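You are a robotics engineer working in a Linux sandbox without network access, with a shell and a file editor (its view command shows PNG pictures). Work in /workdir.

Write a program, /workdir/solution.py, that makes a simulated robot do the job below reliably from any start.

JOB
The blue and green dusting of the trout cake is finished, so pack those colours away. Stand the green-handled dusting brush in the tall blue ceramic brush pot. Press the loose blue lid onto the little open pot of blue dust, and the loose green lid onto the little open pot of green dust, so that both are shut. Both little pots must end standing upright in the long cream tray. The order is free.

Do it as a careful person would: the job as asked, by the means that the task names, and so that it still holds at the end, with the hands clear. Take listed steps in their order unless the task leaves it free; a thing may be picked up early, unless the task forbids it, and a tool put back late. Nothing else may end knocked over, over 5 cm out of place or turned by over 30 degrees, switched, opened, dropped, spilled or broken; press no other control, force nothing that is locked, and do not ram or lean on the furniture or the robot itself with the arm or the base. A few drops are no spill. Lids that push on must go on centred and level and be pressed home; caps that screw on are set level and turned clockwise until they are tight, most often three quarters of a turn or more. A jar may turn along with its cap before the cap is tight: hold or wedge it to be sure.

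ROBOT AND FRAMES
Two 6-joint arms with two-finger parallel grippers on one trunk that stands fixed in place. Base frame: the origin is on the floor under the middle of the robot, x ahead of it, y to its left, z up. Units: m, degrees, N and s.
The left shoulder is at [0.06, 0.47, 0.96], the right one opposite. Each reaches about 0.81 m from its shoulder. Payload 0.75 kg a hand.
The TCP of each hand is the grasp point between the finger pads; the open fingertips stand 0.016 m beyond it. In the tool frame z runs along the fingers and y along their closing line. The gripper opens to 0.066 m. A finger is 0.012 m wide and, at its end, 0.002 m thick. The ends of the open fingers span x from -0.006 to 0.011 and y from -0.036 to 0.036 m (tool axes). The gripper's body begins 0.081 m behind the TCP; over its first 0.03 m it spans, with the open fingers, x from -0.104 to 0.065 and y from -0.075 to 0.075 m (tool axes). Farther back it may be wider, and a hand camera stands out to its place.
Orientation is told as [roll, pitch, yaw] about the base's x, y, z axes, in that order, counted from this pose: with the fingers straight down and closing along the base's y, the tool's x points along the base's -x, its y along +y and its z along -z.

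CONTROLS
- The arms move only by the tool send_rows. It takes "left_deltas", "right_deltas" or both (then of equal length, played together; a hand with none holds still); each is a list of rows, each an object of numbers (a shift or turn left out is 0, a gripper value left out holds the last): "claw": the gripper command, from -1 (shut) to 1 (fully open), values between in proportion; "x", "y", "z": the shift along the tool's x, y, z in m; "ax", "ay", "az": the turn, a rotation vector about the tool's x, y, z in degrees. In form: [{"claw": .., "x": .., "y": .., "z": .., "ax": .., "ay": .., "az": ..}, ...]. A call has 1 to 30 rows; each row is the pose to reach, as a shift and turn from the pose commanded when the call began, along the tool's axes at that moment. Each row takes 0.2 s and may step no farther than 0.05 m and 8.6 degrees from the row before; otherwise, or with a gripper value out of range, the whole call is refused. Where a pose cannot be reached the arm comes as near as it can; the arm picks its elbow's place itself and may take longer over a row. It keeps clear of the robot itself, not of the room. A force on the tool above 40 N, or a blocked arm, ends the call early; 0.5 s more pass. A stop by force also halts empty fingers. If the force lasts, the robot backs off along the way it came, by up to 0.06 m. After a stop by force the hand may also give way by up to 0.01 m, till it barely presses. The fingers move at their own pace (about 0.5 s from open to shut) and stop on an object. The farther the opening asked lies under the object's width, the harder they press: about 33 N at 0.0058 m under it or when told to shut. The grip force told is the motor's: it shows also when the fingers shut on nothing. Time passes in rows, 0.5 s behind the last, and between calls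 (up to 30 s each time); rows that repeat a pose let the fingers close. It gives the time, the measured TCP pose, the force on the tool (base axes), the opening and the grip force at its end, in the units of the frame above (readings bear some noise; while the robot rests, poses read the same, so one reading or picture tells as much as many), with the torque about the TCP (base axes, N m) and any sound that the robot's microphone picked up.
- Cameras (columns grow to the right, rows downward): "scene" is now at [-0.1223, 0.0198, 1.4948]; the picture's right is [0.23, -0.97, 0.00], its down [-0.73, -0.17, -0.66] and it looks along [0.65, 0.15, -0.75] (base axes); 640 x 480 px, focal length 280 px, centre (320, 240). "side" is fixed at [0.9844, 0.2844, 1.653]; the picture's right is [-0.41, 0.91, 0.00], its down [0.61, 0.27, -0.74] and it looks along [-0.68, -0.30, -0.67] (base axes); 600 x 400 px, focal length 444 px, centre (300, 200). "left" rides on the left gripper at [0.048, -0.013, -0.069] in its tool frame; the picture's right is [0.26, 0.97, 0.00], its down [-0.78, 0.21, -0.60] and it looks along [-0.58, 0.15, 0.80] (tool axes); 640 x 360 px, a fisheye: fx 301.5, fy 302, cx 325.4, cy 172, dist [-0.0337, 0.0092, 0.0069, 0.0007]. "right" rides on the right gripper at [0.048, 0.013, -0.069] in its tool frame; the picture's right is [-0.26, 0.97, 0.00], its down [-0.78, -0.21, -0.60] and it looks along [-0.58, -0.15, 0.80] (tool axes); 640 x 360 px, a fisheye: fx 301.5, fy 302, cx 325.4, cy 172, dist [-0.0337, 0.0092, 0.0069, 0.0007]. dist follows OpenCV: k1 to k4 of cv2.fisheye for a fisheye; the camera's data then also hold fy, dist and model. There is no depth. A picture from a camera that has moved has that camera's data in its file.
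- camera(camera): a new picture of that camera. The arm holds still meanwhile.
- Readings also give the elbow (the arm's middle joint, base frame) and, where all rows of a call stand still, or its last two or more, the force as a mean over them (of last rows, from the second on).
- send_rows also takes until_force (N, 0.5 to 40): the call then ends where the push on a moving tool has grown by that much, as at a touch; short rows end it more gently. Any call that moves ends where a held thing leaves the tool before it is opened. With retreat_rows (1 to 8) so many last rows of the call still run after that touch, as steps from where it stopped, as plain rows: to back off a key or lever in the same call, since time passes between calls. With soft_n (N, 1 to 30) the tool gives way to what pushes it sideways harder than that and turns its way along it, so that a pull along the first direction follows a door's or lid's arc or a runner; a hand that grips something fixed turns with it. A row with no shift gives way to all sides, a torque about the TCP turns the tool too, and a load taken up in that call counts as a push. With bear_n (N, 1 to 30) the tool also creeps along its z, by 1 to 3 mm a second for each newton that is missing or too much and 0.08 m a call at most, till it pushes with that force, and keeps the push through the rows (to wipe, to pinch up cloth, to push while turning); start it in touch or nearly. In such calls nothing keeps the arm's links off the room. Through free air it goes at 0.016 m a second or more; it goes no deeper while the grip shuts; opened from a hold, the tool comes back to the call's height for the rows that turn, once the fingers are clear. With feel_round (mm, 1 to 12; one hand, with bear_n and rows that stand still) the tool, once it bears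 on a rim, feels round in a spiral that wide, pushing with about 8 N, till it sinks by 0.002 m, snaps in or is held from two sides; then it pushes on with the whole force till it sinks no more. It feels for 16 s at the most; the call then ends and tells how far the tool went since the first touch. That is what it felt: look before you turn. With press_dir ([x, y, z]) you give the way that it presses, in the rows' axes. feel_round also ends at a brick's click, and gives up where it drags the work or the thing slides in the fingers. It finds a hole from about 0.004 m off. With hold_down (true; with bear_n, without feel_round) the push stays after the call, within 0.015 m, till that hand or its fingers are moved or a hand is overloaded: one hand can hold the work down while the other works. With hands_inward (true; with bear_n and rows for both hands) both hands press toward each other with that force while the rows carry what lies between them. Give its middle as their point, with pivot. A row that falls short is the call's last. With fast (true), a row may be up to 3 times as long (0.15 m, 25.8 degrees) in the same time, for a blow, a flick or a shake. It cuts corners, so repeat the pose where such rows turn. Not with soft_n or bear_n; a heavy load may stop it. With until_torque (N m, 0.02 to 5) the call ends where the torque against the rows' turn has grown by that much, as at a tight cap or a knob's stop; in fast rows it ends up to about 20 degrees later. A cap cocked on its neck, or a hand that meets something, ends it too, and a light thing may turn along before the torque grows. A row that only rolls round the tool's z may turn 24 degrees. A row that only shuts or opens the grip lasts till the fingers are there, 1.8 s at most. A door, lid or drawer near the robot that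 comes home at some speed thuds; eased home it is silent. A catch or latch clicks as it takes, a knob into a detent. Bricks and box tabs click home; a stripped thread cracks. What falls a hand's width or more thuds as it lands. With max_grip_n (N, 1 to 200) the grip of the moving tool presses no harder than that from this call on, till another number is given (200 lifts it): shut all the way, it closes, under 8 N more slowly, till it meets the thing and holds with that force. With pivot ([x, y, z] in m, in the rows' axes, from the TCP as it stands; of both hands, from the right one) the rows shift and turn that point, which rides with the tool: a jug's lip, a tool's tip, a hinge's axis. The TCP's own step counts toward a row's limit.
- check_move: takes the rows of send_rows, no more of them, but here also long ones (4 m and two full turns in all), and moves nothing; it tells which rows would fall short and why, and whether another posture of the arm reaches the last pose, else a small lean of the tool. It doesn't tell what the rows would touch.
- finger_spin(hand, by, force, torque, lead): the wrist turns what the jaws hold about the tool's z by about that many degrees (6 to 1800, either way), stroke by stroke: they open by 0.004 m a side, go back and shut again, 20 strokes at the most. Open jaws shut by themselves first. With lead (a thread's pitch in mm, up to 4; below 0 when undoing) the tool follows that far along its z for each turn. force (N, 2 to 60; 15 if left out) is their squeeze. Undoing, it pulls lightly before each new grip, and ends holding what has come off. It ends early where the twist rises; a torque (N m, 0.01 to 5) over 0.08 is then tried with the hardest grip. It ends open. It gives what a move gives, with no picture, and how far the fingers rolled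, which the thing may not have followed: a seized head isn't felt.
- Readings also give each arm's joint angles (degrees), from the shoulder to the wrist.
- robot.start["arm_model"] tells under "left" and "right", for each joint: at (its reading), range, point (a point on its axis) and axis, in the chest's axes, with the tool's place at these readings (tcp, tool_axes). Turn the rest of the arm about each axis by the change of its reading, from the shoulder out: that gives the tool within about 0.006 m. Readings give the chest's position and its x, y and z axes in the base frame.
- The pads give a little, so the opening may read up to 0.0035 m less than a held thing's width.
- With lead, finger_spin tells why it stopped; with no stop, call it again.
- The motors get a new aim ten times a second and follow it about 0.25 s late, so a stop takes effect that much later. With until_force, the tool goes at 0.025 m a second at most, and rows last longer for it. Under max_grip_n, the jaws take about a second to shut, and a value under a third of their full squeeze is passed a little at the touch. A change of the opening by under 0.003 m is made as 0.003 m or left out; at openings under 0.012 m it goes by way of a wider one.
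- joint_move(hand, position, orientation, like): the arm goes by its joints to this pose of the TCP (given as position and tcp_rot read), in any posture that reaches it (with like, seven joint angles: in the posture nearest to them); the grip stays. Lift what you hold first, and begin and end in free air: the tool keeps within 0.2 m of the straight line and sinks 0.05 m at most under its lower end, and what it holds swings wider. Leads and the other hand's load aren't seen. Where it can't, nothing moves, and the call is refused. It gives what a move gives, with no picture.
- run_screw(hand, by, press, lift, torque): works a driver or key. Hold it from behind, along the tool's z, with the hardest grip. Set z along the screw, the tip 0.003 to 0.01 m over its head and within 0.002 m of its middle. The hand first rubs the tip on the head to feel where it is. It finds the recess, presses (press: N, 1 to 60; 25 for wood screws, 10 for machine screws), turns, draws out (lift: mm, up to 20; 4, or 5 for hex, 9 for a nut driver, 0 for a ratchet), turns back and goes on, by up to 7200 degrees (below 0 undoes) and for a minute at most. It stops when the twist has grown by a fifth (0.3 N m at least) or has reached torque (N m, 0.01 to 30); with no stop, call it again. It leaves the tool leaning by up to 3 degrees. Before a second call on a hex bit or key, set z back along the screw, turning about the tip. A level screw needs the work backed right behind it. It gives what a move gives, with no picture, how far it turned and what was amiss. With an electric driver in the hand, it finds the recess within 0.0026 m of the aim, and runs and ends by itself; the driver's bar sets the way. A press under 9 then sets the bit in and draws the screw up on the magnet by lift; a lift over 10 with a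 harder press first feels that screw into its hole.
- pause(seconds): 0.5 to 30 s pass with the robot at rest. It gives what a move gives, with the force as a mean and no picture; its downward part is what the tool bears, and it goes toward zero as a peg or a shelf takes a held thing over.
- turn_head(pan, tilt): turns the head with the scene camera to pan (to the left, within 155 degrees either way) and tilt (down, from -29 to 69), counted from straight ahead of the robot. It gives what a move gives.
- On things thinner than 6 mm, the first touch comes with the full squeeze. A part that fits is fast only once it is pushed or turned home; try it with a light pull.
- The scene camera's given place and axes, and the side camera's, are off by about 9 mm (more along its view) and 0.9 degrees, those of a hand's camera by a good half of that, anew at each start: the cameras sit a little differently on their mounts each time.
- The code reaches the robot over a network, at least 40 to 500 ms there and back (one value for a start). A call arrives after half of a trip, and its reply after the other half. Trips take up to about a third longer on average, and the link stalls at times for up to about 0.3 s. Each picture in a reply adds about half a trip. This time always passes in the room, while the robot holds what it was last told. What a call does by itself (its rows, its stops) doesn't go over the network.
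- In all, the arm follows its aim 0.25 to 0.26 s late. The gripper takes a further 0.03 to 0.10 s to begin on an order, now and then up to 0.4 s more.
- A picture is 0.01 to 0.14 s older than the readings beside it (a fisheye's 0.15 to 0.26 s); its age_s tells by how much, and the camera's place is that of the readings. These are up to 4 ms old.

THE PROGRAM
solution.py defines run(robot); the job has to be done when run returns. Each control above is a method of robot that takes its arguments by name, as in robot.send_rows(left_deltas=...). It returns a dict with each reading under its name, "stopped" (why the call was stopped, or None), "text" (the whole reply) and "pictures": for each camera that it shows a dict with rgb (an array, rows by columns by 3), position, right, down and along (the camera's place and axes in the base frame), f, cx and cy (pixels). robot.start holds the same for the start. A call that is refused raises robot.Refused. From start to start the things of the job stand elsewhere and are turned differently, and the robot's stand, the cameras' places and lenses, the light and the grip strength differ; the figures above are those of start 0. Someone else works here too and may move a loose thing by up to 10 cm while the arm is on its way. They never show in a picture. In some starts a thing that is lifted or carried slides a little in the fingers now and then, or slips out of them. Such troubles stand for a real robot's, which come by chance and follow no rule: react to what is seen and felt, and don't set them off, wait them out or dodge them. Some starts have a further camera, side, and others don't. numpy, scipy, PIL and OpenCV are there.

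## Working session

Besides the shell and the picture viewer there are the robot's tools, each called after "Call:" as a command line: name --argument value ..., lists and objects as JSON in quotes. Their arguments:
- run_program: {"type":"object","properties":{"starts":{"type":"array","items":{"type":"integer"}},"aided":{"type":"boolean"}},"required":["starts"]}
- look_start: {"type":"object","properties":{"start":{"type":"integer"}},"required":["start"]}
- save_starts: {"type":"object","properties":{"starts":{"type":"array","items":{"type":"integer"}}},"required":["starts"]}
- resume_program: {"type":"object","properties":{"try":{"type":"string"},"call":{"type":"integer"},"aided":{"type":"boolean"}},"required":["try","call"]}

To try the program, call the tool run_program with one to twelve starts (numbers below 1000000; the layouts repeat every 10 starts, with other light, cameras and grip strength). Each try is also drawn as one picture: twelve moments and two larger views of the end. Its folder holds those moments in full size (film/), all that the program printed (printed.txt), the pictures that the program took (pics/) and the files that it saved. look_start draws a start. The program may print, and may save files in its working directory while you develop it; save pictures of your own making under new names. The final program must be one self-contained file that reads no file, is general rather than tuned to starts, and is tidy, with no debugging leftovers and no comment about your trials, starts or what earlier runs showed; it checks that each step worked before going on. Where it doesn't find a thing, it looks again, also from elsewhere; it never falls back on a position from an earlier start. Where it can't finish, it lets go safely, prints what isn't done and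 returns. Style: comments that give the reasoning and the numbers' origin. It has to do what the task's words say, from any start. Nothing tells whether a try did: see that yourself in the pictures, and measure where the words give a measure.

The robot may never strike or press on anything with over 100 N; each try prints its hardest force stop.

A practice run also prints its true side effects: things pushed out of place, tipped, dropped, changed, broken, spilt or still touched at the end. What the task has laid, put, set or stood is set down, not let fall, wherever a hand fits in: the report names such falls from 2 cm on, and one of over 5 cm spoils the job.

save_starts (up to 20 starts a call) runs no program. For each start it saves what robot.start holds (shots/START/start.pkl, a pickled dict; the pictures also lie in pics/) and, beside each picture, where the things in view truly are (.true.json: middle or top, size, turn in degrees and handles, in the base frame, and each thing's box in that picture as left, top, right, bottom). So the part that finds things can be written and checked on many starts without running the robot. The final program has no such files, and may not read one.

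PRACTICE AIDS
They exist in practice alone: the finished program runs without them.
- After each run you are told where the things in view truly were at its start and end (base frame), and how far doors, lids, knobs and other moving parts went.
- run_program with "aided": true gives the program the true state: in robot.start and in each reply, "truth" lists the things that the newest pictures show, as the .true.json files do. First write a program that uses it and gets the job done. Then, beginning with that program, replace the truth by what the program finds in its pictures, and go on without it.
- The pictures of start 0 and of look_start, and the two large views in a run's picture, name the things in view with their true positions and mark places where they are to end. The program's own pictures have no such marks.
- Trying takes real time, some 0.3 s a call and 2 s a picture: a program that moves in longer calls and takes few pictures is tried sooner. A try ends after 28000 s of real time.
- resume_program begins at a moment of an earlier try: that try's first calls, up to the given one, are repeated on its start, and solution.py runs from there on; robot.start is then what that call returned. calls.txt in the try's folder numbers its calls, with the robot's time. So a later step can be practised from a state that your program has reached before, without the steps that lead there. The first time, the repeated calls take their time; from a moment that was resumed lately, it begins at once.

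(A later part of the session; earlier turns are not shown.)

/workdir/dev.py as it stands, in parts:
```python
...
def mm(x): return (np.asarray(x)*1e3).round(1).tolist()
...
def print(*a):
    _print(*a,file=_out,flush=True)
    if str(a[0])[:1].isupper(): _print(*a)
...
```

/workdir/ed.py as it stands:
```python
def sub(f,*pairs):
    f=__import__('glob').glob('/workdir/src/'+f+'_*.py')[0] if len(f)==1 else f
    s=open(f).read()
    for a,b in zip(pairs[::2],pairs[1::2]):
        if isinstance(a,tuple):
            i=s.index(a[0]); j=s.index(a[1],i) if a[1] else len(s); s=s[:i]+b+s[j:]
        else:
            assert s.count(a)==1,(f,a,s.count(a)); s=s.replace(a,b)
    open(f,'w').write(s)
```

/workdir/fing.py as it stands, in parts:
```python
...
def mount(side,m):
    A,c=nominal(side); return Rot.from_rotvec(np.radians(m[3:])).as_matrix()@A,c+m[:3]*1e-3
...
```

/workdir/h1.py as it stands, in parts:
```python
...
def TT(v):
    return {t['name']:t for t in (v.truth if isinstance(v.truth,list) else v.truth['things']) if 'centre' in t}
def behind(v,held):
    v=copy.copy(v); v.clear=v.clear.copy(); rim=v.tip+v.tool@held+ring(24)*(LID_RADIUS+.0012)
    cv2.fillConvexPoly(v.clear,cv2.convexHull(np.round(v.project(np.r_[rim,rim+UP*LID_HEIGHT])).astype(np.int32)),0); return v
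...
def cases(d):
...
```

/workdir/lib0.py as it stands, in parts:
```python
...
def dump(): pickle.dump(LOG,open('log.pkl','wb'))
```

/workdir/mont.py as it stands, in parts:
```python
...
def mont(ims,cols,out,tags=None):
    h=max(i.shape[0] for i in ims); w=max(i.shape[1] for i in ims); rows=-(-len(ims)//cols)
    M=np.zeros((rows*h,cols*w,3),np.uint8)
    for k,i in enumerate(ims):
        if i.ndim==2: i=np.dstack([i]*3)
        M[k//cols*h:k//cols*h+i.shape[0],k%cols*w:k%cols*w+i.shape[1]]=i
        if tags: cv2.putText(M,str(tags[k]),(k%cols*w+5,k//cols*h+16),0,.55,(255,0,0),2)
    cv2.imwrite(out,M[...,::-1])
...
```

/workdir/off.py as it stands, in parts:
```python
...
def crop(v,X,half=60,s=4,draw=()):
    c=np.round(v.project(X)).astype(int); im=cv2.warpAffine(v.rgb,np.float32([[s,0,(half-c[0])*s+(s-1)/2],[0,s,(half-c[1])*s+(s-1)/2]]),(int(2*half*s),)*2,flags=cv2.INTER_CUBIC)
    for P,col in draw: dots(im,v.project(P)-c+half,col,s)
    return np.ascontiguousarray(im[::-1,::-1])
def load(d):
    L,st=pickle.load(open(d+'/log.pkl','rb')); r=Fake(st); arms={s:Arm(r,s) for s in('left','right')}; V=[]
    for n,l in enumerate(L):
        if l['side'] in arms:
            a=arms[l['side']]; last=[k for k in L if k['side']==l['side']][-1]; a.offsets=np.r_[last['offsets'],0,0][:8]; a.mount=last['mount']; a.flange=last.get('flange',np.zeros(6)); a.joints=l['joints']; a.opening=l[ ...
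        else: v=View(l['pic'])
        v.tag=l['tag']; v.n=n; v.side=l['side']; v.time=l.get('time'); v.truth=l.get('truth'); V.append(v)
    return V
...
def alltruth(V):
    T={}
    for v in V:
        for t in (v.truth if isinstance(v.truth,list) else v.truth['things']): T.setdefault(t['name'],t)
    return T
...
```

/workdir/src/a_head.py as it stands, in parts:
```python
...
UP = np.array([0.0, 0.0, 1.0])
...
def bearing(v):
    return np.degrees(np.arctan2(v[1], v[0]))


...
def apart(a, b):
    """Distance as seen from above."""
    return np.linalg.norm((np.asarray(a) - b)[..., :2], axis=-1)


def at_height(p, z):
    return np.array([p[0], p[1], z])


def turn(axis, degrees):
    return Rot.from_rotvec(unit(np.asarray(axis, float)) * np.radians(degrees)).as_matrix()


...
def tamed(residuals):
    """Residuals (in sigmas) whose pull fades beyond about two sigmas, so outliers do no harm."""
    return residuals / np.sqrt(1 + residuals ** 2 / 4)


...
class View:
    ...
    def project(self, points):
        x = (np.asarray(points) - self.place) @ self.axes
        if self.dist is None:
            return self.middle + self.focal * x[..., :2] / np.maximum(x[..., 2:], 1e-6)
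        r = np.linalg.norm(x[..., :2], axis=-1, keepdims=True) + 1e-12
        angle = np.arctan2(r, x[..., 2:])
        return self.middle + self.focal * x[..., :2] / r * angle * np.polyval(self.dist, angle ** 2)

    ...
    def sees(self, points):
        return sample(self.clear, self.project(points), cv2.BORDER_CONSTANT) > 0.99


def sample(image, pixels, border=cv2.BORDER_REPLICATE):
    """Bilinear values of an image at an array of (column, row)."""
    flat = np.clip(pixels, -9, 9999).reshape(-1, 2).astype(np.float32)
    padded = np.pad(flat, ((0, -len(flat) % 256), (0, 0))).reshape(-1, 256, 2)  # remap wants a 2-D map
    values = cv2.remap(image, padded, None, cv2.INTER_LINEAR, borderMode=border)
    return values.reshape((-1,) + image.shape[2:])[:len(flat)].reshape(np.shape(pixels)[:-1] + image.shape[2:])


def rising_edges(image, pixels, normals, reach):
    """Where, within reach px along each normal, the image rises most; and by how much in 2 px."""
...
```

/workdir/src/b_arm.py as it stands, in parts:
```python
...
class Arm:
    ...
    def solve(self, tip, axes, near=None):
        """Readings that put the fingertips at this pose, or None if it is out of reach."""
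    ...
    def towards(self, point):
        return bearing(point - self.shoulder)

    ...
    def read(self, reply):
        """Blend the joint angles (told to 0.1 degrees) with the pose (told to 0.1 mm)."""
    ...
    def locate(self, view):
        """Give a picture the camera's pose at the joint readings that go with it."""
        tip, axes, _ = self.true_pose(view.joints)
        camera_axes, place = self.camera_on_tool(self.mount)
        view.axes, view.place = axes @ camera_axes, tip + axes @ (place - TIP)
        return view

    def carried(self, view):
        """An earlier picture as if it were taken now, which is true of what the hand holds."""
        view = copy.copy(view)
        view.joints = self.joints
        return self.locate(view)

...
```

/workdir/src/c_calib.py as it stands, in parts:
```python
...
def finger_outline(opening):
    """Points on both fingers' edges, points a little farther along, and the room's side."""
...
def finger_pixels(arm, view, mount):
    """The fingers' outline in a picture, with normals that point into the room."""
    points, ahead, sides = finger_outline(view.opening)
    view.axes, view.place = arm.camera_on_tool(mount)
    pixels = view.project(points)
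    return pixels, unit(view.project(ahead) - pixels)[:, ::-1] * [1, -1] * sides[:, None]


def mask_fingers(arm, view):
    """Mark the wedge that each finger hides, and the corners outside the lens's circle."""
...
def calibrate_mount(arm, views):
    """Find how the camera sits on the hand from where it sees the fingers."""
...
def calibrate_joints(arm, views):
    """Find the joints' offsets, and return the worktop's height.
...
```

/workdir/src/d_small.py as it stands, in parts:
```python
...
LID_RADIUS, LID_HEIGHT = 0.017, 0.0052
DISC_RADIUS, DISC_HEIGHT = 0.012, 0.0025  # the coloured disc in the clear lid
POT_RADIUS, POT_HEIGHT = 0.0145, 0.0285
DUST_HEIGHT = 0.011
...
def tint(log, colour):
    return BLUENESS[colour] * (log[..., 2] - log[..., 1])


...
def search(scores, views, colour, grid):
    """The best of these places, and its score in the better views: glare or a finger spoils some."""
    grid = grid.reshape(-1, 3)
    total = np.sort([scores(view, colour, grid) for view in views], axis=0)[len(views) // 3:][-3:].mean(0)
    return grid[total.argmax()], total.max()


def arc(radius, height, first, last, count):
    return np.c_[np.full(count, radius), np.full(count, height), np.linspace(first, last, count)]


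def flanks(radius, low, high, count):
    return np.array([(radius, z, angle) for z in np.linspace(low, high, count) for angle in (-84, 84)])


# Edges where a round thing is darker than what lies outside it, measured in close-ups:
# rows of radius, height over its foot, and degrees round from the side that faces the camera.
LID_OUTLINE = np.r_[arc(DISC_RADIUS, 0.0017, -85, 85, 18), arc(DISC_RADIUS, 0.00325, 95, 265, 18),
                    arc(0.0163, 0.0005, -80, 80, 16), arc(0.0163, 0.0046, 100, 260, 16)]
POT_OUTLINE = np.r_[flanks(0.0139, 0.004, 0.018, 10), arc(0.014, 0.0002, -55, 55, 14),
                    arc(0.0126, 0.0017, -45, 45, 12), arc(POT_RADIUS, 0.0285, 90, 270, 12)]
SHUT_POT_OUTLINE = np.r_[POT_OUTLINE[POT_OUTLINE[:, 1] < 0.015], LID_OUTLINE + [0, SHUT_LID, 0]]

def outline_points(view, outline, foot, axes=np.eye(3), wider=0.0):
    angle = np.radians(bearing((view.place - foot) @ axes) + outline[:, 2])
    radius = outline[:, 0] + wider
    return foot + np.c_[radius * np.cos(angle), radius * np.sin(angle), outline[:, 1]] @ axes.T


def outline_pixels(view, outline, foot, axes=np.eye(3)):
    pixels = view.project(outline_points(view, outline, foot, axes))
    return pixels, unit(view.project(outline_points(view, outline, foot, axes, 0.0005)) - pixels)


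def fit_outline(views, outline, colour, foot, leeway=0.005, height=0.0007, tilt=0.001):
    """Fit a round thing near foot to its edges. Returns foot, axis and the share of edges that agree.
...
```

```bash
cd /workdir && cat > c3.py <<'E'
from h1 import *
for d in sorted(glob.glob('runs/019_*')+glob.glob('runs/020_*')):
    V=load(d); a=V[3].arm
    H=[copy.copy(v) for v in V[3:6]+V[8:21:4]+V[27:28]]; G=[np.exp(v.log).mean(2) for v in H]; w=[v.opening for v in H]; grp=[0,1,2]+[3]*4+[4]
    def px(x):
        for v,o,g in zip(H,w,grp): v.opening=o+x[6+g]/1e3
        return [finger_pixels(a,v,x[:6]) for v in H]
    x=np.r_[a.mount,np.zeros(5)]
    for reach in (8,5,3,2):
        F=[rising_edges(g,*p,reach) for g,p in zip(G,px(x))]
        x=least_squares(lambda x:np.concatenate([x/[5,5,5,.4,.4,.4,2,2,2,2,2]]+[tamed(((p-e)*n).sum(1)[r>25]/(reach/5)) for (p,n),(e,r) in zip(px(x),F)]),x,max_nfev=10).x
    print(d[-2:],mm(w)[:4],mm(w)[-1],'extra',x[6:].round(1),'mount',x[:6].round(1),'was',a.mount.round(1))
E
python3 c3.py; sed -n 8,22p runs/020_start27/calls.txt | cut -c1-150
```

```text
20 [20.3, 45.2, 65.9, 65.9] 42.9 extra [0.1 0.5 0.9 1.  0.6] mount [ 1.6  1.4  5.5  0.2 -0.5  0. ] was [ 1.   1.6  6.8  0.2 -0.4 -0. ]
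21 [19.9, 44.9, 65.9, 65.9] 42.9 extra [0.  0.1 0.2 0.2 0.1] mount [-2.   1.8  5.5 -0.6  0.5  0.2] was [-2.1  1.8  5.8 -0.6  0.5  0.2]
22 [20.0, 45.1, 65.9, 65.9] 42.9 extra [-0.  -0.2 -0.1 -0.1 -0.1] mount [0.1 2.5 1.9 0.4 0.1 0.3] was [0.2 2.5 1.8 0.4 0.1 0.3]
23 [20.3, 45.2, 65.9, 65.9] 42.9 extra [-0.2 -0.2  0.   0.  -0. ] mount [-6.3  2.   7.4 -0.1  0.1  0.4] was [-6.3  1.9  7.4 -0.1  0.1  0.4]
22 [20.0, 45.1, 65.9, 65.9] 42.9 extra [-0.  -0.2 -0.1 -0.1 -0.1] mount [0.1 2.5 2.  0.4 0.1 0.3] was [0.2 2.5 1.9 0.4 0.1 0.3]
24 [20.4, 45.4, 66.0, 66.0] 43.0 extra [0.1 0.4 0.5 0.5 0.3] mount [ 3.9  3.5 -2.4 -0.  -0.2  0.1] was [ 3.5  3.5 -1.6 -0.1 -0.1  0.1]
25 [20.5, 45.4, 65.9, 65.9] 42.9 extra [-0.1  0.1  0.3  0.3  0.2] mount [ 2.3  0.1  1.6 -0.   0.4 -0.2] was [ 2.   0.1  2.  -0.   0.4 -0.3]
26 [20.0, 45.2, 66.0, 66.0] 43.2 extra [ 0.1 -0.1 -0.  -0.  -0.2] mount [ 1.6 -3.8 -2.4 -0.4 -0.  -0.2] was [ 1.6 -3.8 -2.4 -0.4 -0.  -0.2]
27 [20.3, 45.2, 65.9, 65.9] 42.9 extra [-2.5  6.2  6.2  6.2  6. ] mount [-3.7  4.1 -3.   0.3 -0.4  1.1] was [-7.3  4.9  6.4  0.2 -0.4  1. ]
28 [20.7, 44.5, 65.5, 65.5] 42.5 extra [-0.1  0.2  0.3  0.3  0.2] mount [-5.  -0.3  6.9  0.4 -1.  -0.3] was [-5.2 -0.4  7.4  0.4 -1.  -0.3]
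29 [20.0, 45.0, 66.0, 66.0] 43.0 extra [-0.   0.   0.   0.1  0. ] mount [-6.7  1.2  5.7 -0.  -0.2 -0.3] was [-6.7  1.2  5.8 -0.1 -0.2 -0.3]
8 8.7 s camera
9 10.7 s turn_head
10 10.8 s camera
11 12.9 s turn_head
12 15.9 s send_rows
13 17.3 s send_rows
14 17.4 s camera
15 18.9 s send_rows
16 18.9 s camera
17 20.4 s send_rows
18 20.5 s camera
19 20.6 s camera
20 23.5 s send_rows
21 23.6 s camera
22 26.8 s send_rows
```

```bash
cd /workdir && python3 - <<'E'
from ed import sub
sub('c',"for reach in (6, 3, 2):","for reach in (14, 14, 8, 4, 2):",
"span = np.arange(-15, 15.1, 1.25) / 1000","span = np.arange(-21, 21.1, 1.5) / 1000")
E
cat > c4.py <<'E'
from h1 import *
for d in sys.argv[1:]:
    V=load(d); a=V[3].arm; m0=a.mount.copy(); t=time.time(); calibrate_mount(a,V[3:6]+V[8:21:2]); t=time.time()-t
    for v in V[3:]:
        if v.side==a.side: mask_fingers(a,v)
    top=calibrate_joints(a,V[6:21]); T=alltruth(V[3:21]); gt=np.array(T['green dust pot']['centre'])-UP*.0143
    for v in V[3:]:
        if v.side==a.side: a.locate(v)
    g=np.array(eval(re.search(r'fit the green open pot (\[.*?\])',open(d+'/dev.txt').read()).group(1)))/1e3
    g,_,sh=fit_outline(V[21:24],POT_OUTLINE,'green',at_height(g,top+.048),.012,.003)
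    print(d[-2:],a.mount.round(1),'was',m0.round(1),'top err',mm(top-gt[2]+.048),'dr',mm(apart(g,a.shoulder)-apart(gt,a.shoulder)),'dz',mm(g[2]-gt[2]),round(sh,2),np.degrees(a.offsets).round(1),round(t,1))
E
python3 c4.py runs/020_start2{7,8,4} runs/019_start2{0,3}
```

```text
27 [-5.3 -0.2 -1.4 -0.3 -0.4 -0.2] was [-7.3  4.9  6.4  0.2 -0.4  1. ] top err -0.3 dr 6.5 dz 0.7 0.93 [ 0.   0.3 -0.3 -2.6 -1.5 -1.   0.2 -0.1] 1.5
28 [-5.2 -0.4  7.4  0.4 -1.  -0.3] was [-5.2 -0.4  7.4  0.4 -1.  -0.3] top err -0.5 dr 7.2 dz 1.1 0.87 [ 0.   0.1  0.1  1.9 -2.4  0.4 -0.  -0.2] 1.6
24 [ 3.5  3.5 -1.6 -0.1 -0.1  0.1] was [ 3.5  3.5 -1.6 -0.1 -0.1  0.1] top err -0.9 dr -1.4 dz 0.4 0.97 [ 0.   0.2 -0.1 -1.8  0.7 -2.8  0.1 -0.1] 1.4
20 [ 1.   1.6  6.8  0.2 -0.4 -0. ] was [ 1.   1.6  6.8  0.2 -0.4 -0. ] top err -1.8 dr 3.4 dz -0.5 0.93 [ 0.   0.   0.2  5.7 -0.6  2.   0.1 -0.2] 1.4
23 [-6.3  1.9  7.4 -0.1  0.1  0.4] was [-6.3  1.9  7.4 -0.1  0.1  0.4] top err -0.4 dr 2.1 dz 1.9 0.95 [ 0.   0.  -0.1 -2.6 -0.7 -0.1  0.2  0. ] 1.4
```

```bash
cd /workdir && python3 - <<'E'
from ed import sub
sub('c',("    contrast = 0\n    for view, grey in list(zip(views, greys))[:3]","    mount = np.r_[shifts"),
"""    # In the mean of the pictures of the open hand, the room is evenly light and the fingers stay dark.
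    mean = cv2.GaussianBlur(np.mean([grey for view, grey in zip(views, greys) if view.opening > 0.06], 0), (0, 0), 2)
    _, normals = finger_pixels(arm, views[-1], np.zeros(6))
    pixels = views[-1].project(finger_outline(views[-1].opening)[0] - shifts[:, None])
    contrast = (sample(mean, pixels + 3 * normals) - sample(mean, pixels - 3 * normals)).sum(1)
""","(14, 14, 8, 4, 2)","(12, 8, 4, 2)")
E
cat > h3.py <<'E'
from h1 import *
def recal(d,V):
    a=V[3].arm; f=d+'/cal2.pkl'
    if not os.path.exists(f):
        calibrate_mount(a,V[3:6]+V[8:21:2])
        for v in V[6:21]: mask_fingers(a,v)
        top=calibrate_joints(a,V[6:21]); pickle.dump((a.mount,a.offsets,top),open(f,'wb'))
    a.mount,a.offsets,top=pickle.load(open(f,'rb')); return top
if __name__=='__main__':
 for d in sys.argv[1:]:
    for V,col,lid,n,pot,k in cases(d):
        if k+2>=len(V) or V[k].opening>.04: continue
        n=max(i for i in range(k) if V[i].opening>.04)
        g=V[n+1]; h=V[k+2]; a=h.arm; R=turn(UP,a.towards(pot)); T=TT(h)
        if col+' pot lid' not in T or col+' dust pot' not in T: print('no truth'); continue
        true=(np.array(T[col+' pot lid']['centre'])-T[col+' dust pot']['centre']+UP*.0117)@R
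        l,_,_=fit_outline(V[n-3:n],LID_OUTLINE,col,lid,.003,.002)
        f,_,_=fit_outline([g],LID_OUTLINE,col,l,height=.0002); prior=(f-g.tip)@g.tool
        s=V[k+1]; a.joints=s.joints; vs=[a.carried(v) for v in V[k:k+2]]
        p,_,ps=fit_outline([behind(v,prior) for v in V[k:k+2]],POT_OUTLINE,col,pot,.007,.002)
        p2,_,ps2=fit_outline([behind(h,prior)],POT_OUTLINE,col,p,.003,.0002)
        e=lambda q:mm((h.tip+h.tool@q-p)@R-true)
        f1,ax,sh=fit_outline(vs,LID_OUTLINE,col,s.tip+s.tool@prior,.004,.0003,.05)
        f2,ax2,sh2=fit_outline(vs,LID_OUTLINE,col,s.tip+s.tool@prior,.004,.002,.05)
        f1,f2=[(x-s.tip)@s.tool for x in(f1,f2)]
        print(d[-2:],col[0],round(np.degrees(np.arccos(-s.tool[2,2]))),e(prior),e(f1),e(f2),'y',mm(f2)[1],'dz',mm(l[2]-p[2]),'over',mm((p2-p)@R)[:2],round(ps,2),round(ps2,2))
E
python3 c4.py runs/020_start27; python3 h3.py runs/019_start2{0,1,3} runs/020_start2{2,4,5,6,8,9}
```

```text
27 [-5.3 -0.2 -1.4 -0.3 -0.4 -0.2] was [-7.3  4.9  6.4  0.2 -0.4  1. ] top err -0.3 dr 6.5 dz 0.7 0.93 [ 0.   0.3 -0.3 -2.6 -1.5 -1.   0.2 -0.1] 0.9Traceback (most recent call last):
  File "/workdir/h3.py", line 13, in <module>
    n=max(i for i in range(k) if V[i].opening>.04)
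  File "/workdir/h3.py", line 13, in <genexpr>
    n=max(i for i in range(k) if V[i].opening>.04)
                                 ^^^^^^^^^^^^^^^^
TypeError: '>' not supported between instances of 'NoneType' and 'float'
```

```bash
cd /workdir && sed -i 's/for i in range(k) if/for i in range(3,k) if/' h3.py && python3 h3.py runs/019_start2{0,1,3} runs/020_start2{2,4,5,6,8,9}
```

```text
20 g 16 [-1.1, -0.3, -0.5] [-1.1, -0.4, -0.5] [-0.9, -0.4, -0.8] y -0.1 dz 0.1 over [0.1, 0.1] 0.99 0.94
20 g 16 [0.0, -0.1, -1.0] [-0.2, -0.1, -1.0] [-0.3, -0.1, -0.9] y -0.1 dz -0.7 over [-0.0, 0.2] 0.98 0.94
20 b 40 [-1.4, 0.0, -0.6] [-1.4, -0.0, -0.5] [-1.9, -0.1, -0.3] y -0.2 dz -0.1 over [-1.3, -0.3] 0.9 0.88
21 g 10 [-0.1, 0.4, -1.2] [-0.4, 0.4, -1.1] [-0.9, 0.2, -0.4] y -0.1 dz -1.1 over [0.0, 0.4] 0.95 0.98
21 g 10 [0.2, 0.0, -0.6] [-0.1, -0.1, -0.5] [-0.3, -0.1, -0.2] y -0.1 dz -0.8 over [0.0, 0.0] 0.94 0.91
21 b 39 [-0.4, -0.5, -0.2] [-0.8, -0.5, -0.1] [-1.2, -0.5, 0.0] y -0.2 dz -0.4 over [-0.1, 0.1] 0.94 0.85
23 g 22 [0.6, 0.6, -0.7] [0.5, 0.5, -0.7] [0.4, 0.5, -0.7] y -0.0 dz -1.0 over [2.6, -0.0] 0.97 0.89
23 b 43 [-0.5, -0.7, 0.2] [-1.1, -0.6, 0.2] [-1.2, -0.7, 0.2] y -0.2 dz 0.1 over [-0.4, -0.2] 0.94 0.7
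23 b 43 [-1.2, 0.3, 0.3] [-1.7, 0.4, 0.3] [-1.8, 0.4, 0.3] y -0.1 dz 0.0 over [-1.6, -0.2] 0.91 0.7
22 g 10 [0.2, 0.4, -1.6] [-0.1, 0.6, -1.5] [-0.7, 0.7, -0.6] y 0.3 dz -1.6 over [0.2, -0.4] 0.94 0.89
22 b 10 [-0.8, 0.1, -0.9] [-1.0, 0.2, -0.8] [-1.4, 0.3, -0.3] y 0.3 dz -0.9 over [-0.1, -0.1] 0.91 0.91
24 g 10 [-0.4, 0.2, -0.3] [-0.7, -0.0, -0.2] [-1.3, -0.2, 0.5] y -0.2 dz -0.6 over [-0.0, -0.1] 0.91 0.93
24 b 13 [-0.4, 0.4, -1.0] [-0.6, 0.3, -0.9] [-1.1, 0.2, -0.3] y -0.2 dz -0.5 over [0.2, -0.0] 0.93 0.91
25 g 10 [-0.7, 0.4, -1.3] [-1.0, 0.3, -1.2] [-1.5, 0.2, -0.6] y -0.2 dz -1.6 over [0.3, 0.2] 0.88 0.85
25 b 40 [-1.4, 0.2, -0.7] [-1.3, 0.2, -0.5] [-2.2, 0.1, -0.2] y -0.2 dz -0.2 over [0.0, -0.1] 0.94 0.84
26 g 22 [0.3, 0.5, -1.0] [-0.1, 0.6, -0.9] [-0.9, 0.5, -0.3] y -0.3 dz -0.9 over [0.1, 0.1] 0.97 0.92
26 b 40 [-1.9, -0.7, 0.1] [-1.8, -0.5, 0.1] [-2.0, -0.5, 0.2] y -0.2 dz -0.5 over [0.3, -0.4] 0.97 0.94
28 g 34 [0.6, 0.3, -0.4] [0.3, 0.4, -0.3] [-0.3, 0.5, 0.1] y 0.1 dz 0.1 over [0.4, 0.1] 0.81 0.67
28 b 37 [-2.6, 0.3, 1.7] [-2.9, 0.4, 1.6] [-2.6, 0.4, 1.5] y 0.3 dz 1.5 over [-2.1, 0.6] 0.8 0.63
28 b 37 [-2.0, 0.3, 1.7] [-2.3, 0.4, 1.6] [-2.1, 0.3, 1.5] y 0.3 dz 1.3 over [-2.0, 0.7] 0.77 0.7
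28 b 37 [-0.8, 0.9, 0.4] [-1.2, 1.0, 0.3] [-1.0, 0.9, 0.2] y 0.3 dz 0.2 over [-0.7, 0.3] 0.85 0.57
28 b 37 [-1.8, 0.9, 0.7] [-2.0, 1.1, 0.5] [-1.3, 1.0, 0.2] y 0.3 dz 1.1 over [-1.7, 0.5] 0.74 0.63
29 g 10 [0.6, 0.2, -2.1] [0.3, 0.3, -2.0] [-0.3, 0.2, -1.1] y -0.2 dz -2.5 over [0.4, 0.7] 0.94 0.87
29 g 10 [0.7, 0.6, -2.0] [0.2, 0.6, -1.9] [-0.1, 0.5, -1.2] y -0.1 dz -2.3 over [0.2, 0.2] 0.84 0.87
29 b 43 [2.3, 0.9, -0.1] [-0.4, 0.5, 0.1] [-1.9, 0.3, 0.8] y -0.1 dz -0.5 over [-1.7, -0.6] 0.97 0.73
```

```bash
cd /workdir && cat > h5.py <<'E'
from h1 import *
ims=[]
for d in sys.argv[1:]:
    for V,col,lid,n,pot,k in list(cases(d))[:2]:
        for v in V[k:k+2]: ims.append(crop(v,pot+UP*.014,58,3,[(outline_points(v,POT_OUTLINE,pot)[::2],(255,0,0))]))
mont(ims,4,'pics/m.png')
E
python3 h5.py runs/020_start2{8,5,2}
```

```text
(no output)
```

View /workdir/pics/m.png

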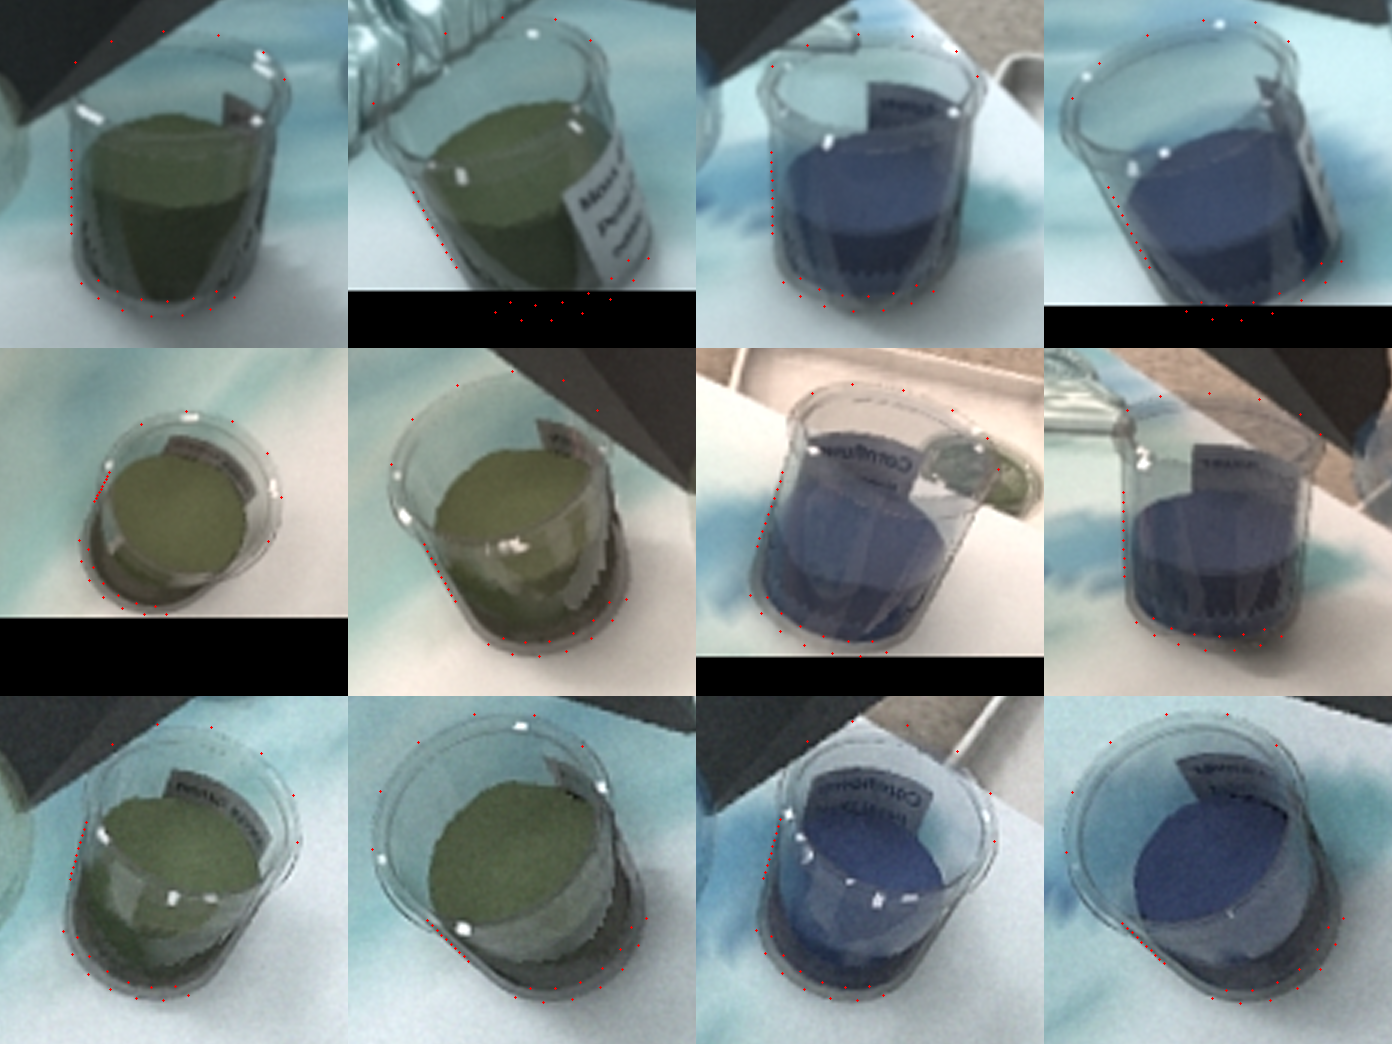

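```bash
cd /workdir && python3 - <<'E'
from ed import sub
sub('d',"for angle in (-84, 84)]","for angle in (-90, 90)]",
"""    angle = np.radians(bearing((view.place - foot) @ axes) + outline[:, 2])
    radius = outline[:, 0] + wider
""","""    camera, angle, radius = (view.place - foot) @ axes, np.radians(outline[:, 2]), outline[:, 0] + wider
    # From near by, the flanks lie less than a quarter turn round.
    angle += np.radians(bearing(camera)) - np.sin(angle) * np.arcsin(POT_RADIUS / max(apart(camera, 0), 0.025))
""")
E
cat > h2.py <<'E'
from h1 import *
from scipy.sparse import lil_matrix
# groups: (colour, kind, views, foot); cases tie them
G=[];C=[]
for d in sys.argv[1:]:
    seen=set()
    for V,col,lid,n,pot,k in cases(d):
        if k+2>=len(V) or V[k].opening>.04: continue
        n=max(i for i in range(3,k) if V[i].opening>.04)
        g=V[n+1]; h=V[k+2]; s=V[k+1]; a=g.arm; T=TT(h)
        if col+' pot lid' not in T or col+' dust pot' not in T or n in seen: continue
        seen.add(n)
        f0,_,_=fit_outline(V[n-3:n],LID_OUTLINE,col,lid,.002,.002)
        f1,_,_=fit_outline([g],LID_OUTLINE,col,f0,.005,.0002); prior=(f1-g.tip)@g.tool
        a.joints=s.joints; vs=[a.carried(v) for v in V[k:k+2]]
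        f1,_,_=fit_outline(vs,LID_OUTLINE,col,s.tip+s.tool@prior,.004,.0005)
        ps=[behind(v,prior) for v in V[k:k+2]]; p,_,_=fit_outline(ps,POT_OUTLINE,col,pot,.003,.002)
        true=np.array(T[col+' pot lid']['centre'])-T[col+' dust pot']['centre']+UP*.0117
        sets=[V[n-3:n],vs,ps]
        for vv in sets:
            for v in vv: v.grey=v.log.mean(2)-tint(v.log,col)
        C.append(dict(sets=sets,F=np.array([f0,f1,p])*1e3,true=true,g=g,h=h,s=s,name=d[-2:]+col[0],R=turn(UP,a.towards(pot))))
def OL(p):
    p=p/1e3; L=np.r_[arc(p[0],p[1],-85,85,18),arc(p[0],p[2],95,265,18),arc(p[3],p[4],-80,80,16),arc(p[3],p[5],100,260,16)]
    return L,L,np.r_[flanks(p[6],.004,.018,10),arc(p[7],p[8],-55,55,14),arc(p[9],p[10],-45,45,12),arc(p[11],p[12],90,270,16)]
p=np.array([12,1.7,3.25,16.3,.5,4.6,13.9,14,.2,12.6,1.7,14.6,28.2])
def ties(c,F):
    F=F/1e3; held=(F[1]-c['s'].tip)@c['s'].tool
    return np.r_[(c['h'].tip+c['h'].tool@held-F[2]-c['true'])@c['R']/.0006,held[1]/.0003,(F[0,2]-F[2,2])/.0005,((c['g'].tip+c['g'].tool@held)[2]-F[0,2])/.0004]
def raw(c,p,F): return [np.array([np.where(g,((v.project(outline_points(v,o,f/1e3))-e)*nr).sum(1),np.nan) for v,(e,nr,g) in zip(vs,ob)]) for vs,o,f,ob in zip(c['sets'],OL(p),F,c['obs'])]
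def res(c,p,F): return np.r_[np.concatenate([tamed(np.nan_to_num(r).ravel()/.5)/3 for r in raw(c,p,F)]),ties(c,F)]
for reach in (2.5,2,2,1.5):
    for c in C:
        c['obs']=[]
        for vs,o,f in zip(c['sets'],OL(p),c['F']):
            ob=[]
            for v in vs:
                px,nr=outline_pixels(v,o,f/1e3); e,r=rising_edges(v.grey,px,nr,reach); ob.append((e,nr,(r>.04)&v.sees(outline_points(v,o,f/1e3))))
            c['obs'].append(ob)
    for it in range(3):
        J=[];R=[]
        for i,c in enumerate(C):
            x=np.r_[p,c['F'].ravel()]; f=lambda x:res(c,x[:13],x[13:].reshape(3,3)); r=f(x); j=np.array([(f(x+1e-4*e)-r)/1e-4 for e in np.eye(22)]).T
            Z=np.zeros((len(r),13+9*len(C))); Z[:,:13]=j[:,:13]; Z[:,13+9*i:22+9*i]=j[:,13:]; J.append(Z);R.append(r)
        J=np.vstack(J);R=np.concatenate(R); dx=-np.linalg.solve(J.T@J+np.eye(J.shape[1])*3,J.T@R)*.6; p=p+dx[:13]
        for i,c in enumerate(C): c['F']=c['F']+dx[13+9*i:22+9*i].reshape(3,3)
    print(p.round(2),round(R@R))
Tt=np.array([ties(c,c['F']) for c in C]); print(Tt.mean(0).round(2),Tt.std(0).round(2))
print(np.nanmedian(np.vstack([raw(c,p,c['F'])[2] for c in C]),0).round(1))
E
time python3 h2.py runs/019_start2{1,3} runs/020_start2{2,4,5,6,8,9}
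```

```text
[11.92  1.71  3.25 16.3   0.35  4.55 13.85 13.62  0.22 12.31  1.57 15.05 28.07] 808
[11.89  1.72  3.28 16.28  0.33  4.57 13.79 13.48  0.17 12.17  1.51 15.28 27.95] 673
[11.88  1.74  3.31 16.27  0.33  4.6  13.77 13.45  0.21 12.11  1.47 15.4  27.88] 672
[11.87  1.76  3.34 16.26  0.35  4.64 13.76 13.42  0.19 12.08  1.47 15.45 27.86] 481
[-0.95  0.15  0.06 -0.17 -0.03  0.05] [0.56 0.56 0.33 0.5  0.4  0.3 ]
[ 0.6  0.6  0.5  0.5  0.4  0.4  0.3  0.2  0.1  0.1 -0.1 -0.  -0.4 -0.3 -0.3 -0.3 -0.5 -0.4 -0.7 -0.6  0.  -0.  -0.1  0.1 -0.  -0.   0.   0.1  0.2  0.1 -0.  -0.  -0.  -0.1  0.   0.  -0.  -0.  -0.
 -0.1 -0.  -0.1  0.   0.   0.   0.  -0.2  0.4  0.2 -0.  -0.3  0.1 -0.2 -0.   0.2  0.3 -0.2 -0.2 -0.   0.1  0.3 -0.3]
real	0m11.762s
user	0m11.021s
sys	0m1.220s
```

```bash
cd /workdir && python3 - <<'E'
from ed import sub
sub('d',("def flanks(","# Edges where"),"",
("LID_OUTLINE = ","SHUT_POT_OUTLINE = "),
"""LID_OUTLINE = np.r_[arc(DISC_RADIUS, 0.00176, -85, 85, 18), arc(DISC_RADIUS, 0.00334, 95, 265, 18),
                    arc(0.01626, 0.00035, -80, 80, 16), arc(0.01626, 0.00464, 100, 260, 16)]
POT_OUTLINE = np.r_[np.linspace([0.01355, 0.004, -90], [0.01397, 0.018, -90], 10),
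                    np.linspace([0.01355, 0.004, 90], [0.01397, 0.018, 90], 10), arc(0.0134, 0.0002, -55, 55, 14),
                    arc(0.01207, 0.00147, -45, 45, 12), arc(POT_RADIUS, 0.02785, 90, 270, 16)]
""","0.012, 0.0025","0.0119, 0.0025","POT_RADIUS, POT_HEIGHT = 0.0145","POT_RADIUS, POT_HEIGHT = 0.0155")
sub('h3.py',"        p2,_,ps2","        p3,_,_=fit_outline([behind(v,prior) for v in V[k:k+2]],POT_OUTLINE,col,at_height(pot,l[2]),.007,.0002)\n        p2,_,ps2",
"e=lambda q:","e=lambda q,p=p:",
("        print(d[-2:],col[0]",None),
"""        E.append([e(prior),e(f1),e(f2),e(prior,p3),e(f1,p3)]); print(d[-2:],col[0],round(np.degrees(np.arccos(-s.tool[2,2]))),np.array(E[-1])[:,0],E[-1][1][1],'dz',mm(l[2]-p[2]),'over',mm((p2-p)@R)[:2],round(ps,2),round(ps2,2))
 print(np.mean(E,0).T,np.std(E,0).T)
""","if __name__","E=[]\nif __name__")
E
python3 h3.py runs/019_start2{0,1,3} runs/020_start2{2,4,5,6,8,9}
```

```text
20 g 16 [-1.2 -1.2 -0.8 -0.9 -0.9] -0.5 dz 0.8 over [-0.1, 0.1] 0.98 0.98
20 g 16 [-0.1 -0.3 -0.1 -0.1 -0.3] -0.1 dz 0.1 over [-0.2, 0.1] 0.98 0.96
20 b 40 [-1.7 -1.4 -1.8 -1.6 -1.4] -0.1 dz 0.2 over [-1.4, -0.3] 0.92 0.92
21 g 10 [-0.3 -0.5 -0.9 -0.3 -0.5] 0.2 dz -0.1 over [-0.1, 0.2] 0.99 0.98
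21 g 10 [ 0.1 -0.2 -0.5  0.1 -0.1] -0.2 dz 0.3 over [-0.1, -0.0] 1.0 0.98
21 b 39 [-1.  -0.7 -1.  -1.  -0.7] -0.4 dz -0.0 over [-1.3, -0.1] 0.95 0.86
23 g 22 [ 0.5  0.3 -0.1  0.4  0.2] 0.5 dz -0.3 over [2.3, -0.0] 0.98 0.71
23 b 43 [-1.1 -1.1 -1.1 -1.  -1. ] -0.7 dz 0.3 over [-0.6, -0.2] 0.88 0.9
23 b 43 [-1.9 -1.8 -1.7 -1.7 -1.5] 0.2 dz 0.5 over [-1.1, -0.2] 0.88 0.84
22 g 10 [ 0.  -0.2 -0.9 -0.2 -0.4] 0.7 dz -0.6 over [0.0, -0.2] 0.98 0.96
22 b 10 [-0.9 -1.  -1.4 -0.8 -1. ] 0.3 dz 0.2 over [-0.2, 0.1] 0.96 1.0
24 g 10 [-0.5 -0.7 -1.3 -0.4 -0.7] -0.2 dz 0.3 over [-0.2, -0.2] 0.96 0.98
24 b 13 [-0.6 -0.7 -1.2 -0.5 -0.6] 0.2 dz 0.5 over [-0.0, -0.1] 0.97 0.98
25 g 10 [-0.9 -1.  -1.7 -1.  -1.2] 0.1 dz -0.5 over [0.1, 0.0] 0.96 0.98
25 b 40 [-1.7 -1.5 -2.5 -1.5 -1.3] 0.2 dz 0.3 over [-0.4, -0.0] 0.94 0.91
26 g 22 [ 0.2 -0.2 -0.9  0.1 -0.3] 0.5 dz -0.2 over [-0.0, 0.0] 0.99 0.98
26 b 40 [-2.  -1.8 -1.8 -2.1 -1.9] -0.5 dz -0.2 over [0.0, -0.4] 0.97 0.9
28 g 34 [ 0.3  0.1 -0.2  0.5  0.3] 0.5 dz 0.6 over [-0.5, 0.2] 0.79 0.8
28 b 37 [-2.6 -2.7 -2.5 -1.4 -1.5] 0.4 dz 1.7 over [-2.0, 0.6] 0.78 0.77
28 b 37 [-1.  -1.2 -0.9 -0.9 -1. ] -0.3 dz 0.9 over [-1.0, 0.1] 0.82 0.73
28 b 37 [-0.9 -1.1 -1.  -0.8 -1. ] 1.0 dz 0.7 over [-0.7, 0.3] 0.85 0.73
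28 b 37 [-1.8 -1.9 -1.1 -1.6 -1.7] 1.2 dz 1.4 over [-0.9, 0.3] 0.87 0.73
29 g 10 [ 0.  -0.4 -0.9 -0.2 -0.7] -0.3 dz -0.7 over [-0.0, 0.3] 0.88 0.98
29 g 10 [ 0.4 -0.  -0.4  0.1 -0.3] 0.4 dz -1.1 over [-0.2, 0.1] 0.94 0.98
29 b 43 [ 2.2 -0.3 -1.6  2.1 -0.4] 0.4 dz -0.1 over [-1.1, -0.4] 0.98 0.87
[[-0.66  -0.86  -1.132 -0.588 -0.796]
 [ 0.108  0.14   0.088  0.044  0.072]
 [ 0.216  0.256  0.524  0.04   0.092]] [[1.0135 0.7122 0.631  0.8792 0.5611]
 [0.4185 0.463  0.4581 0.429  0.4548]
 [0.5917 0.5292 0.4484 0.3137 0.3161]]
```

```bash
cd /workdir && cat > v1.py <<'E'
from h1 import *
ims=[];tags=[]
for s in (28,24,22):
    V=load(f'runs/020_start{s}')
    b=[v for v in V if v.tag.endswith('stand_brush') and v.opening<.012][:2]; t=[v for v in V if v.tag.endswith('.stow')][-1:]
    for v in b+t: ims.append(v.rgb[::-1,::-1]); tags.append(f'{s} {v.n}')
mont(ims,3,'pics/m.png',tags)
E
python3 v1.py
```

```text
(no output)
```

View /workdir/pics/m.png

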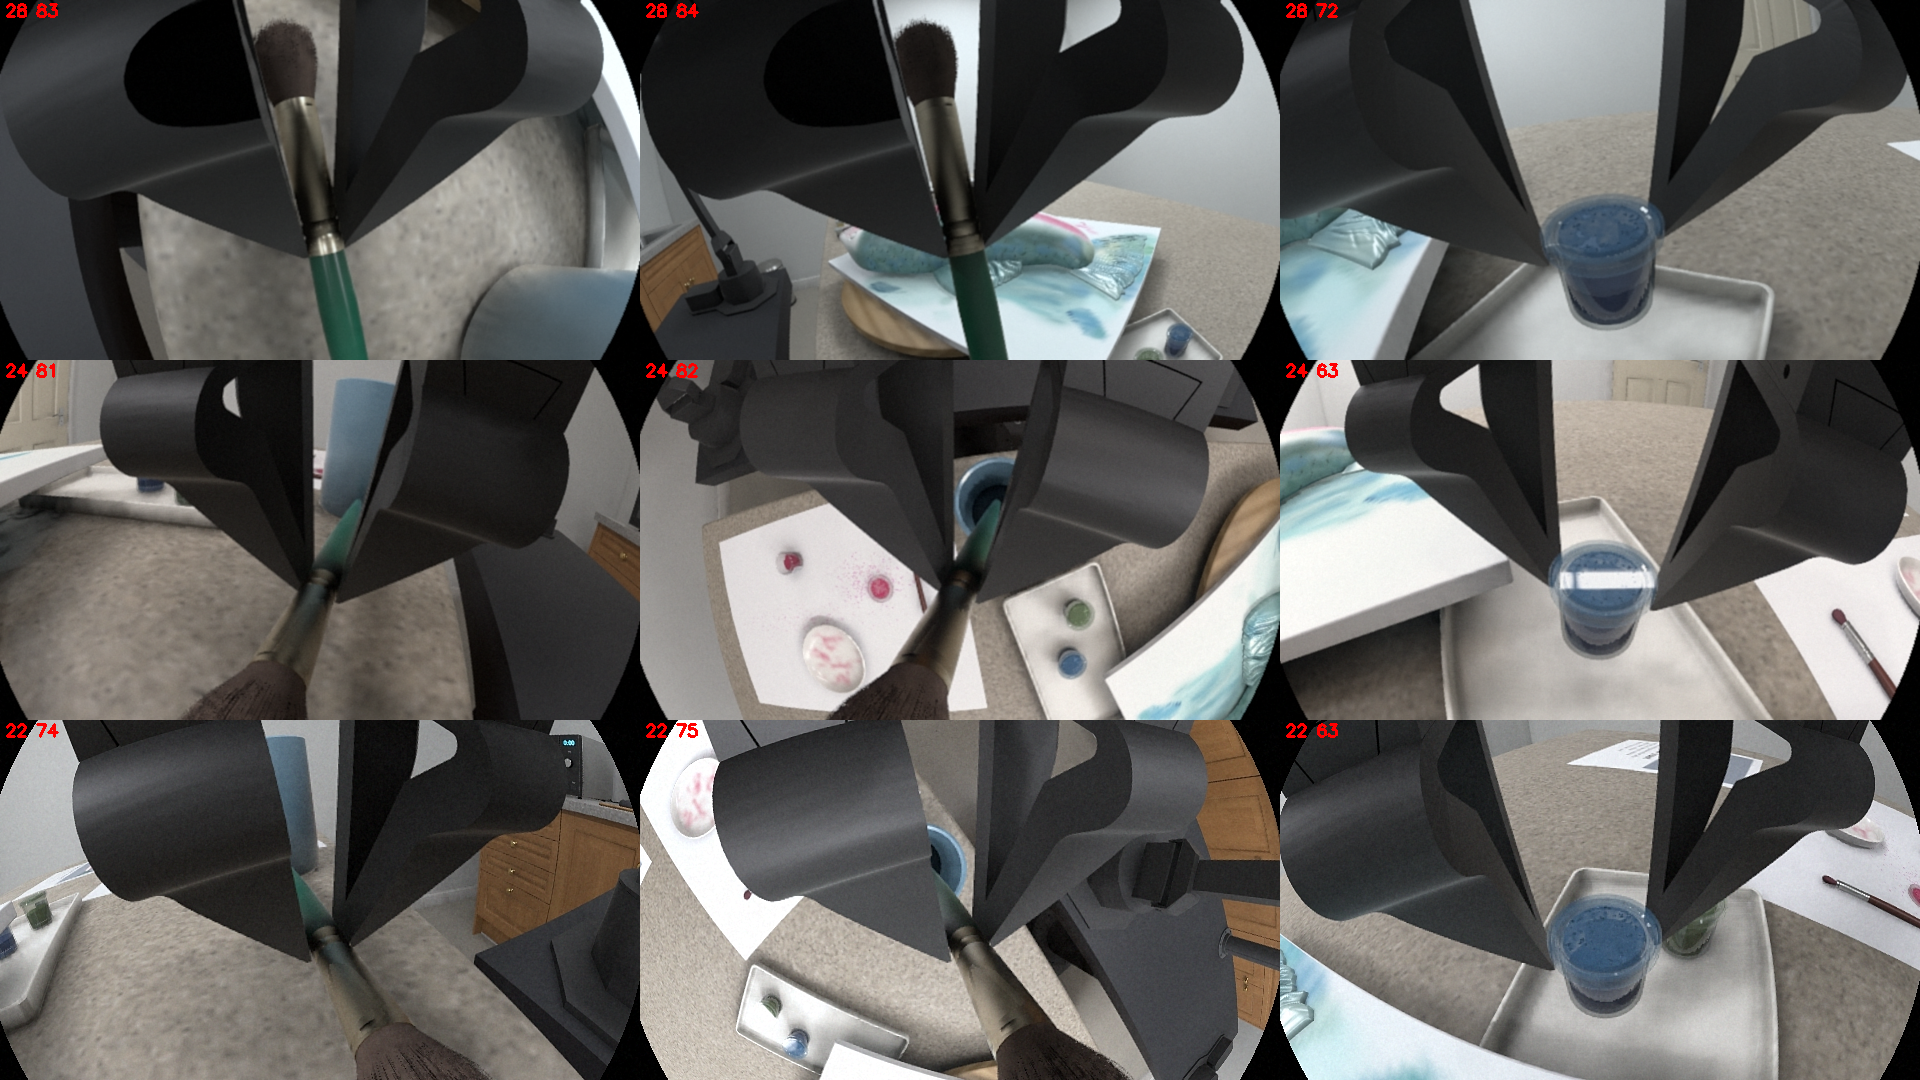

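```bash
cd /workdir && cat > v1.py <<'E'
from h1 import *
V=load('runs/020_start28')
for v in V[76:88]:
    T=TT(v); print(v.n,v.time,v.tag,T.get('brush pot',{}).get('centre'),T.get('brush pot',{}).get('yaw'),mm(v.tip) if v.side!='scene' else '')
fs=sorted(glob.glob('runs/020_start28/film/*')); print(fs[-4:])
ims=[V[81].rgb[::-1,::-1],V[82].rgb[::-1,::-1]]
for s in (28,24,22,26):
    V=load(f'runs/020_start{s}'); ims+= [v.rgb[60:420] for v in V[3:] if v.side=='scene'][:1]
mont(ims,3,'pics/m.png')
E
python3 v1.py; ls runs/020_start28
```

```text
76 394.2 locate_jar.overview [0.391, -0.277, 0.956] -115.0 [222.9, -210.8, 1150.0]
77 397.9 locate_jar.overview [0.391, -0.277, 0.956] -115.0 [250.3, -359.7, 1151.7]
78 401.7 locate_jar.overview [0.391, -0.277, 0.956] -115.0 [363.1, -459.7, 1150.8]
79 410.9 locate_brush.overview [0.391, -0.277, 0.956] -115.0 [172.1, -164.8, 1075.1]
80 414.4 locate_brush.overview [0.391, -0.277, 0.956] -115.0 [233.3, -259.7, 1073.9]
81 417.9 locate_brush.overview [0.391, -0.277, 0.956] -115.0 [337.9, -304.5, 1072.8]
82 425.2 attempt.stand_brush [0.405, -0.199, 0.956] -116.0 [329.0, -119.6, 932.6]
83 432.7 attempt.stand_brush [0.405, -0.199, 0.956] -116.0 [330.4, -121.9, 919.7]
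84 438.4 attempt.stand_brush [0.405, -0.199, 0.956] -116.0 [411.5, -232.0, 1140.0]
85 None head [0.405, -0.199, 0.956] -116.0 
86 454.5 locate_jar.overview [0.405, -0.199, 0.956] -116.0 [220.4, -213.7, 1151.0]
87 458.3 locate_jar.overview [0.405, -0.199, 0.956] -116.0 [251.3, -359.4, 1150.8]
['runs/020_start28/film/08_306s.png', 'runs/020_start28/film/09_387s.png', 'runs/020_start28/film/10_490s.png', 'runs/020_start28/film/11_577s.png']
calls.txt
dev.txt
film
film.png
log.pkl
pics
printed.txt
solution.py
```

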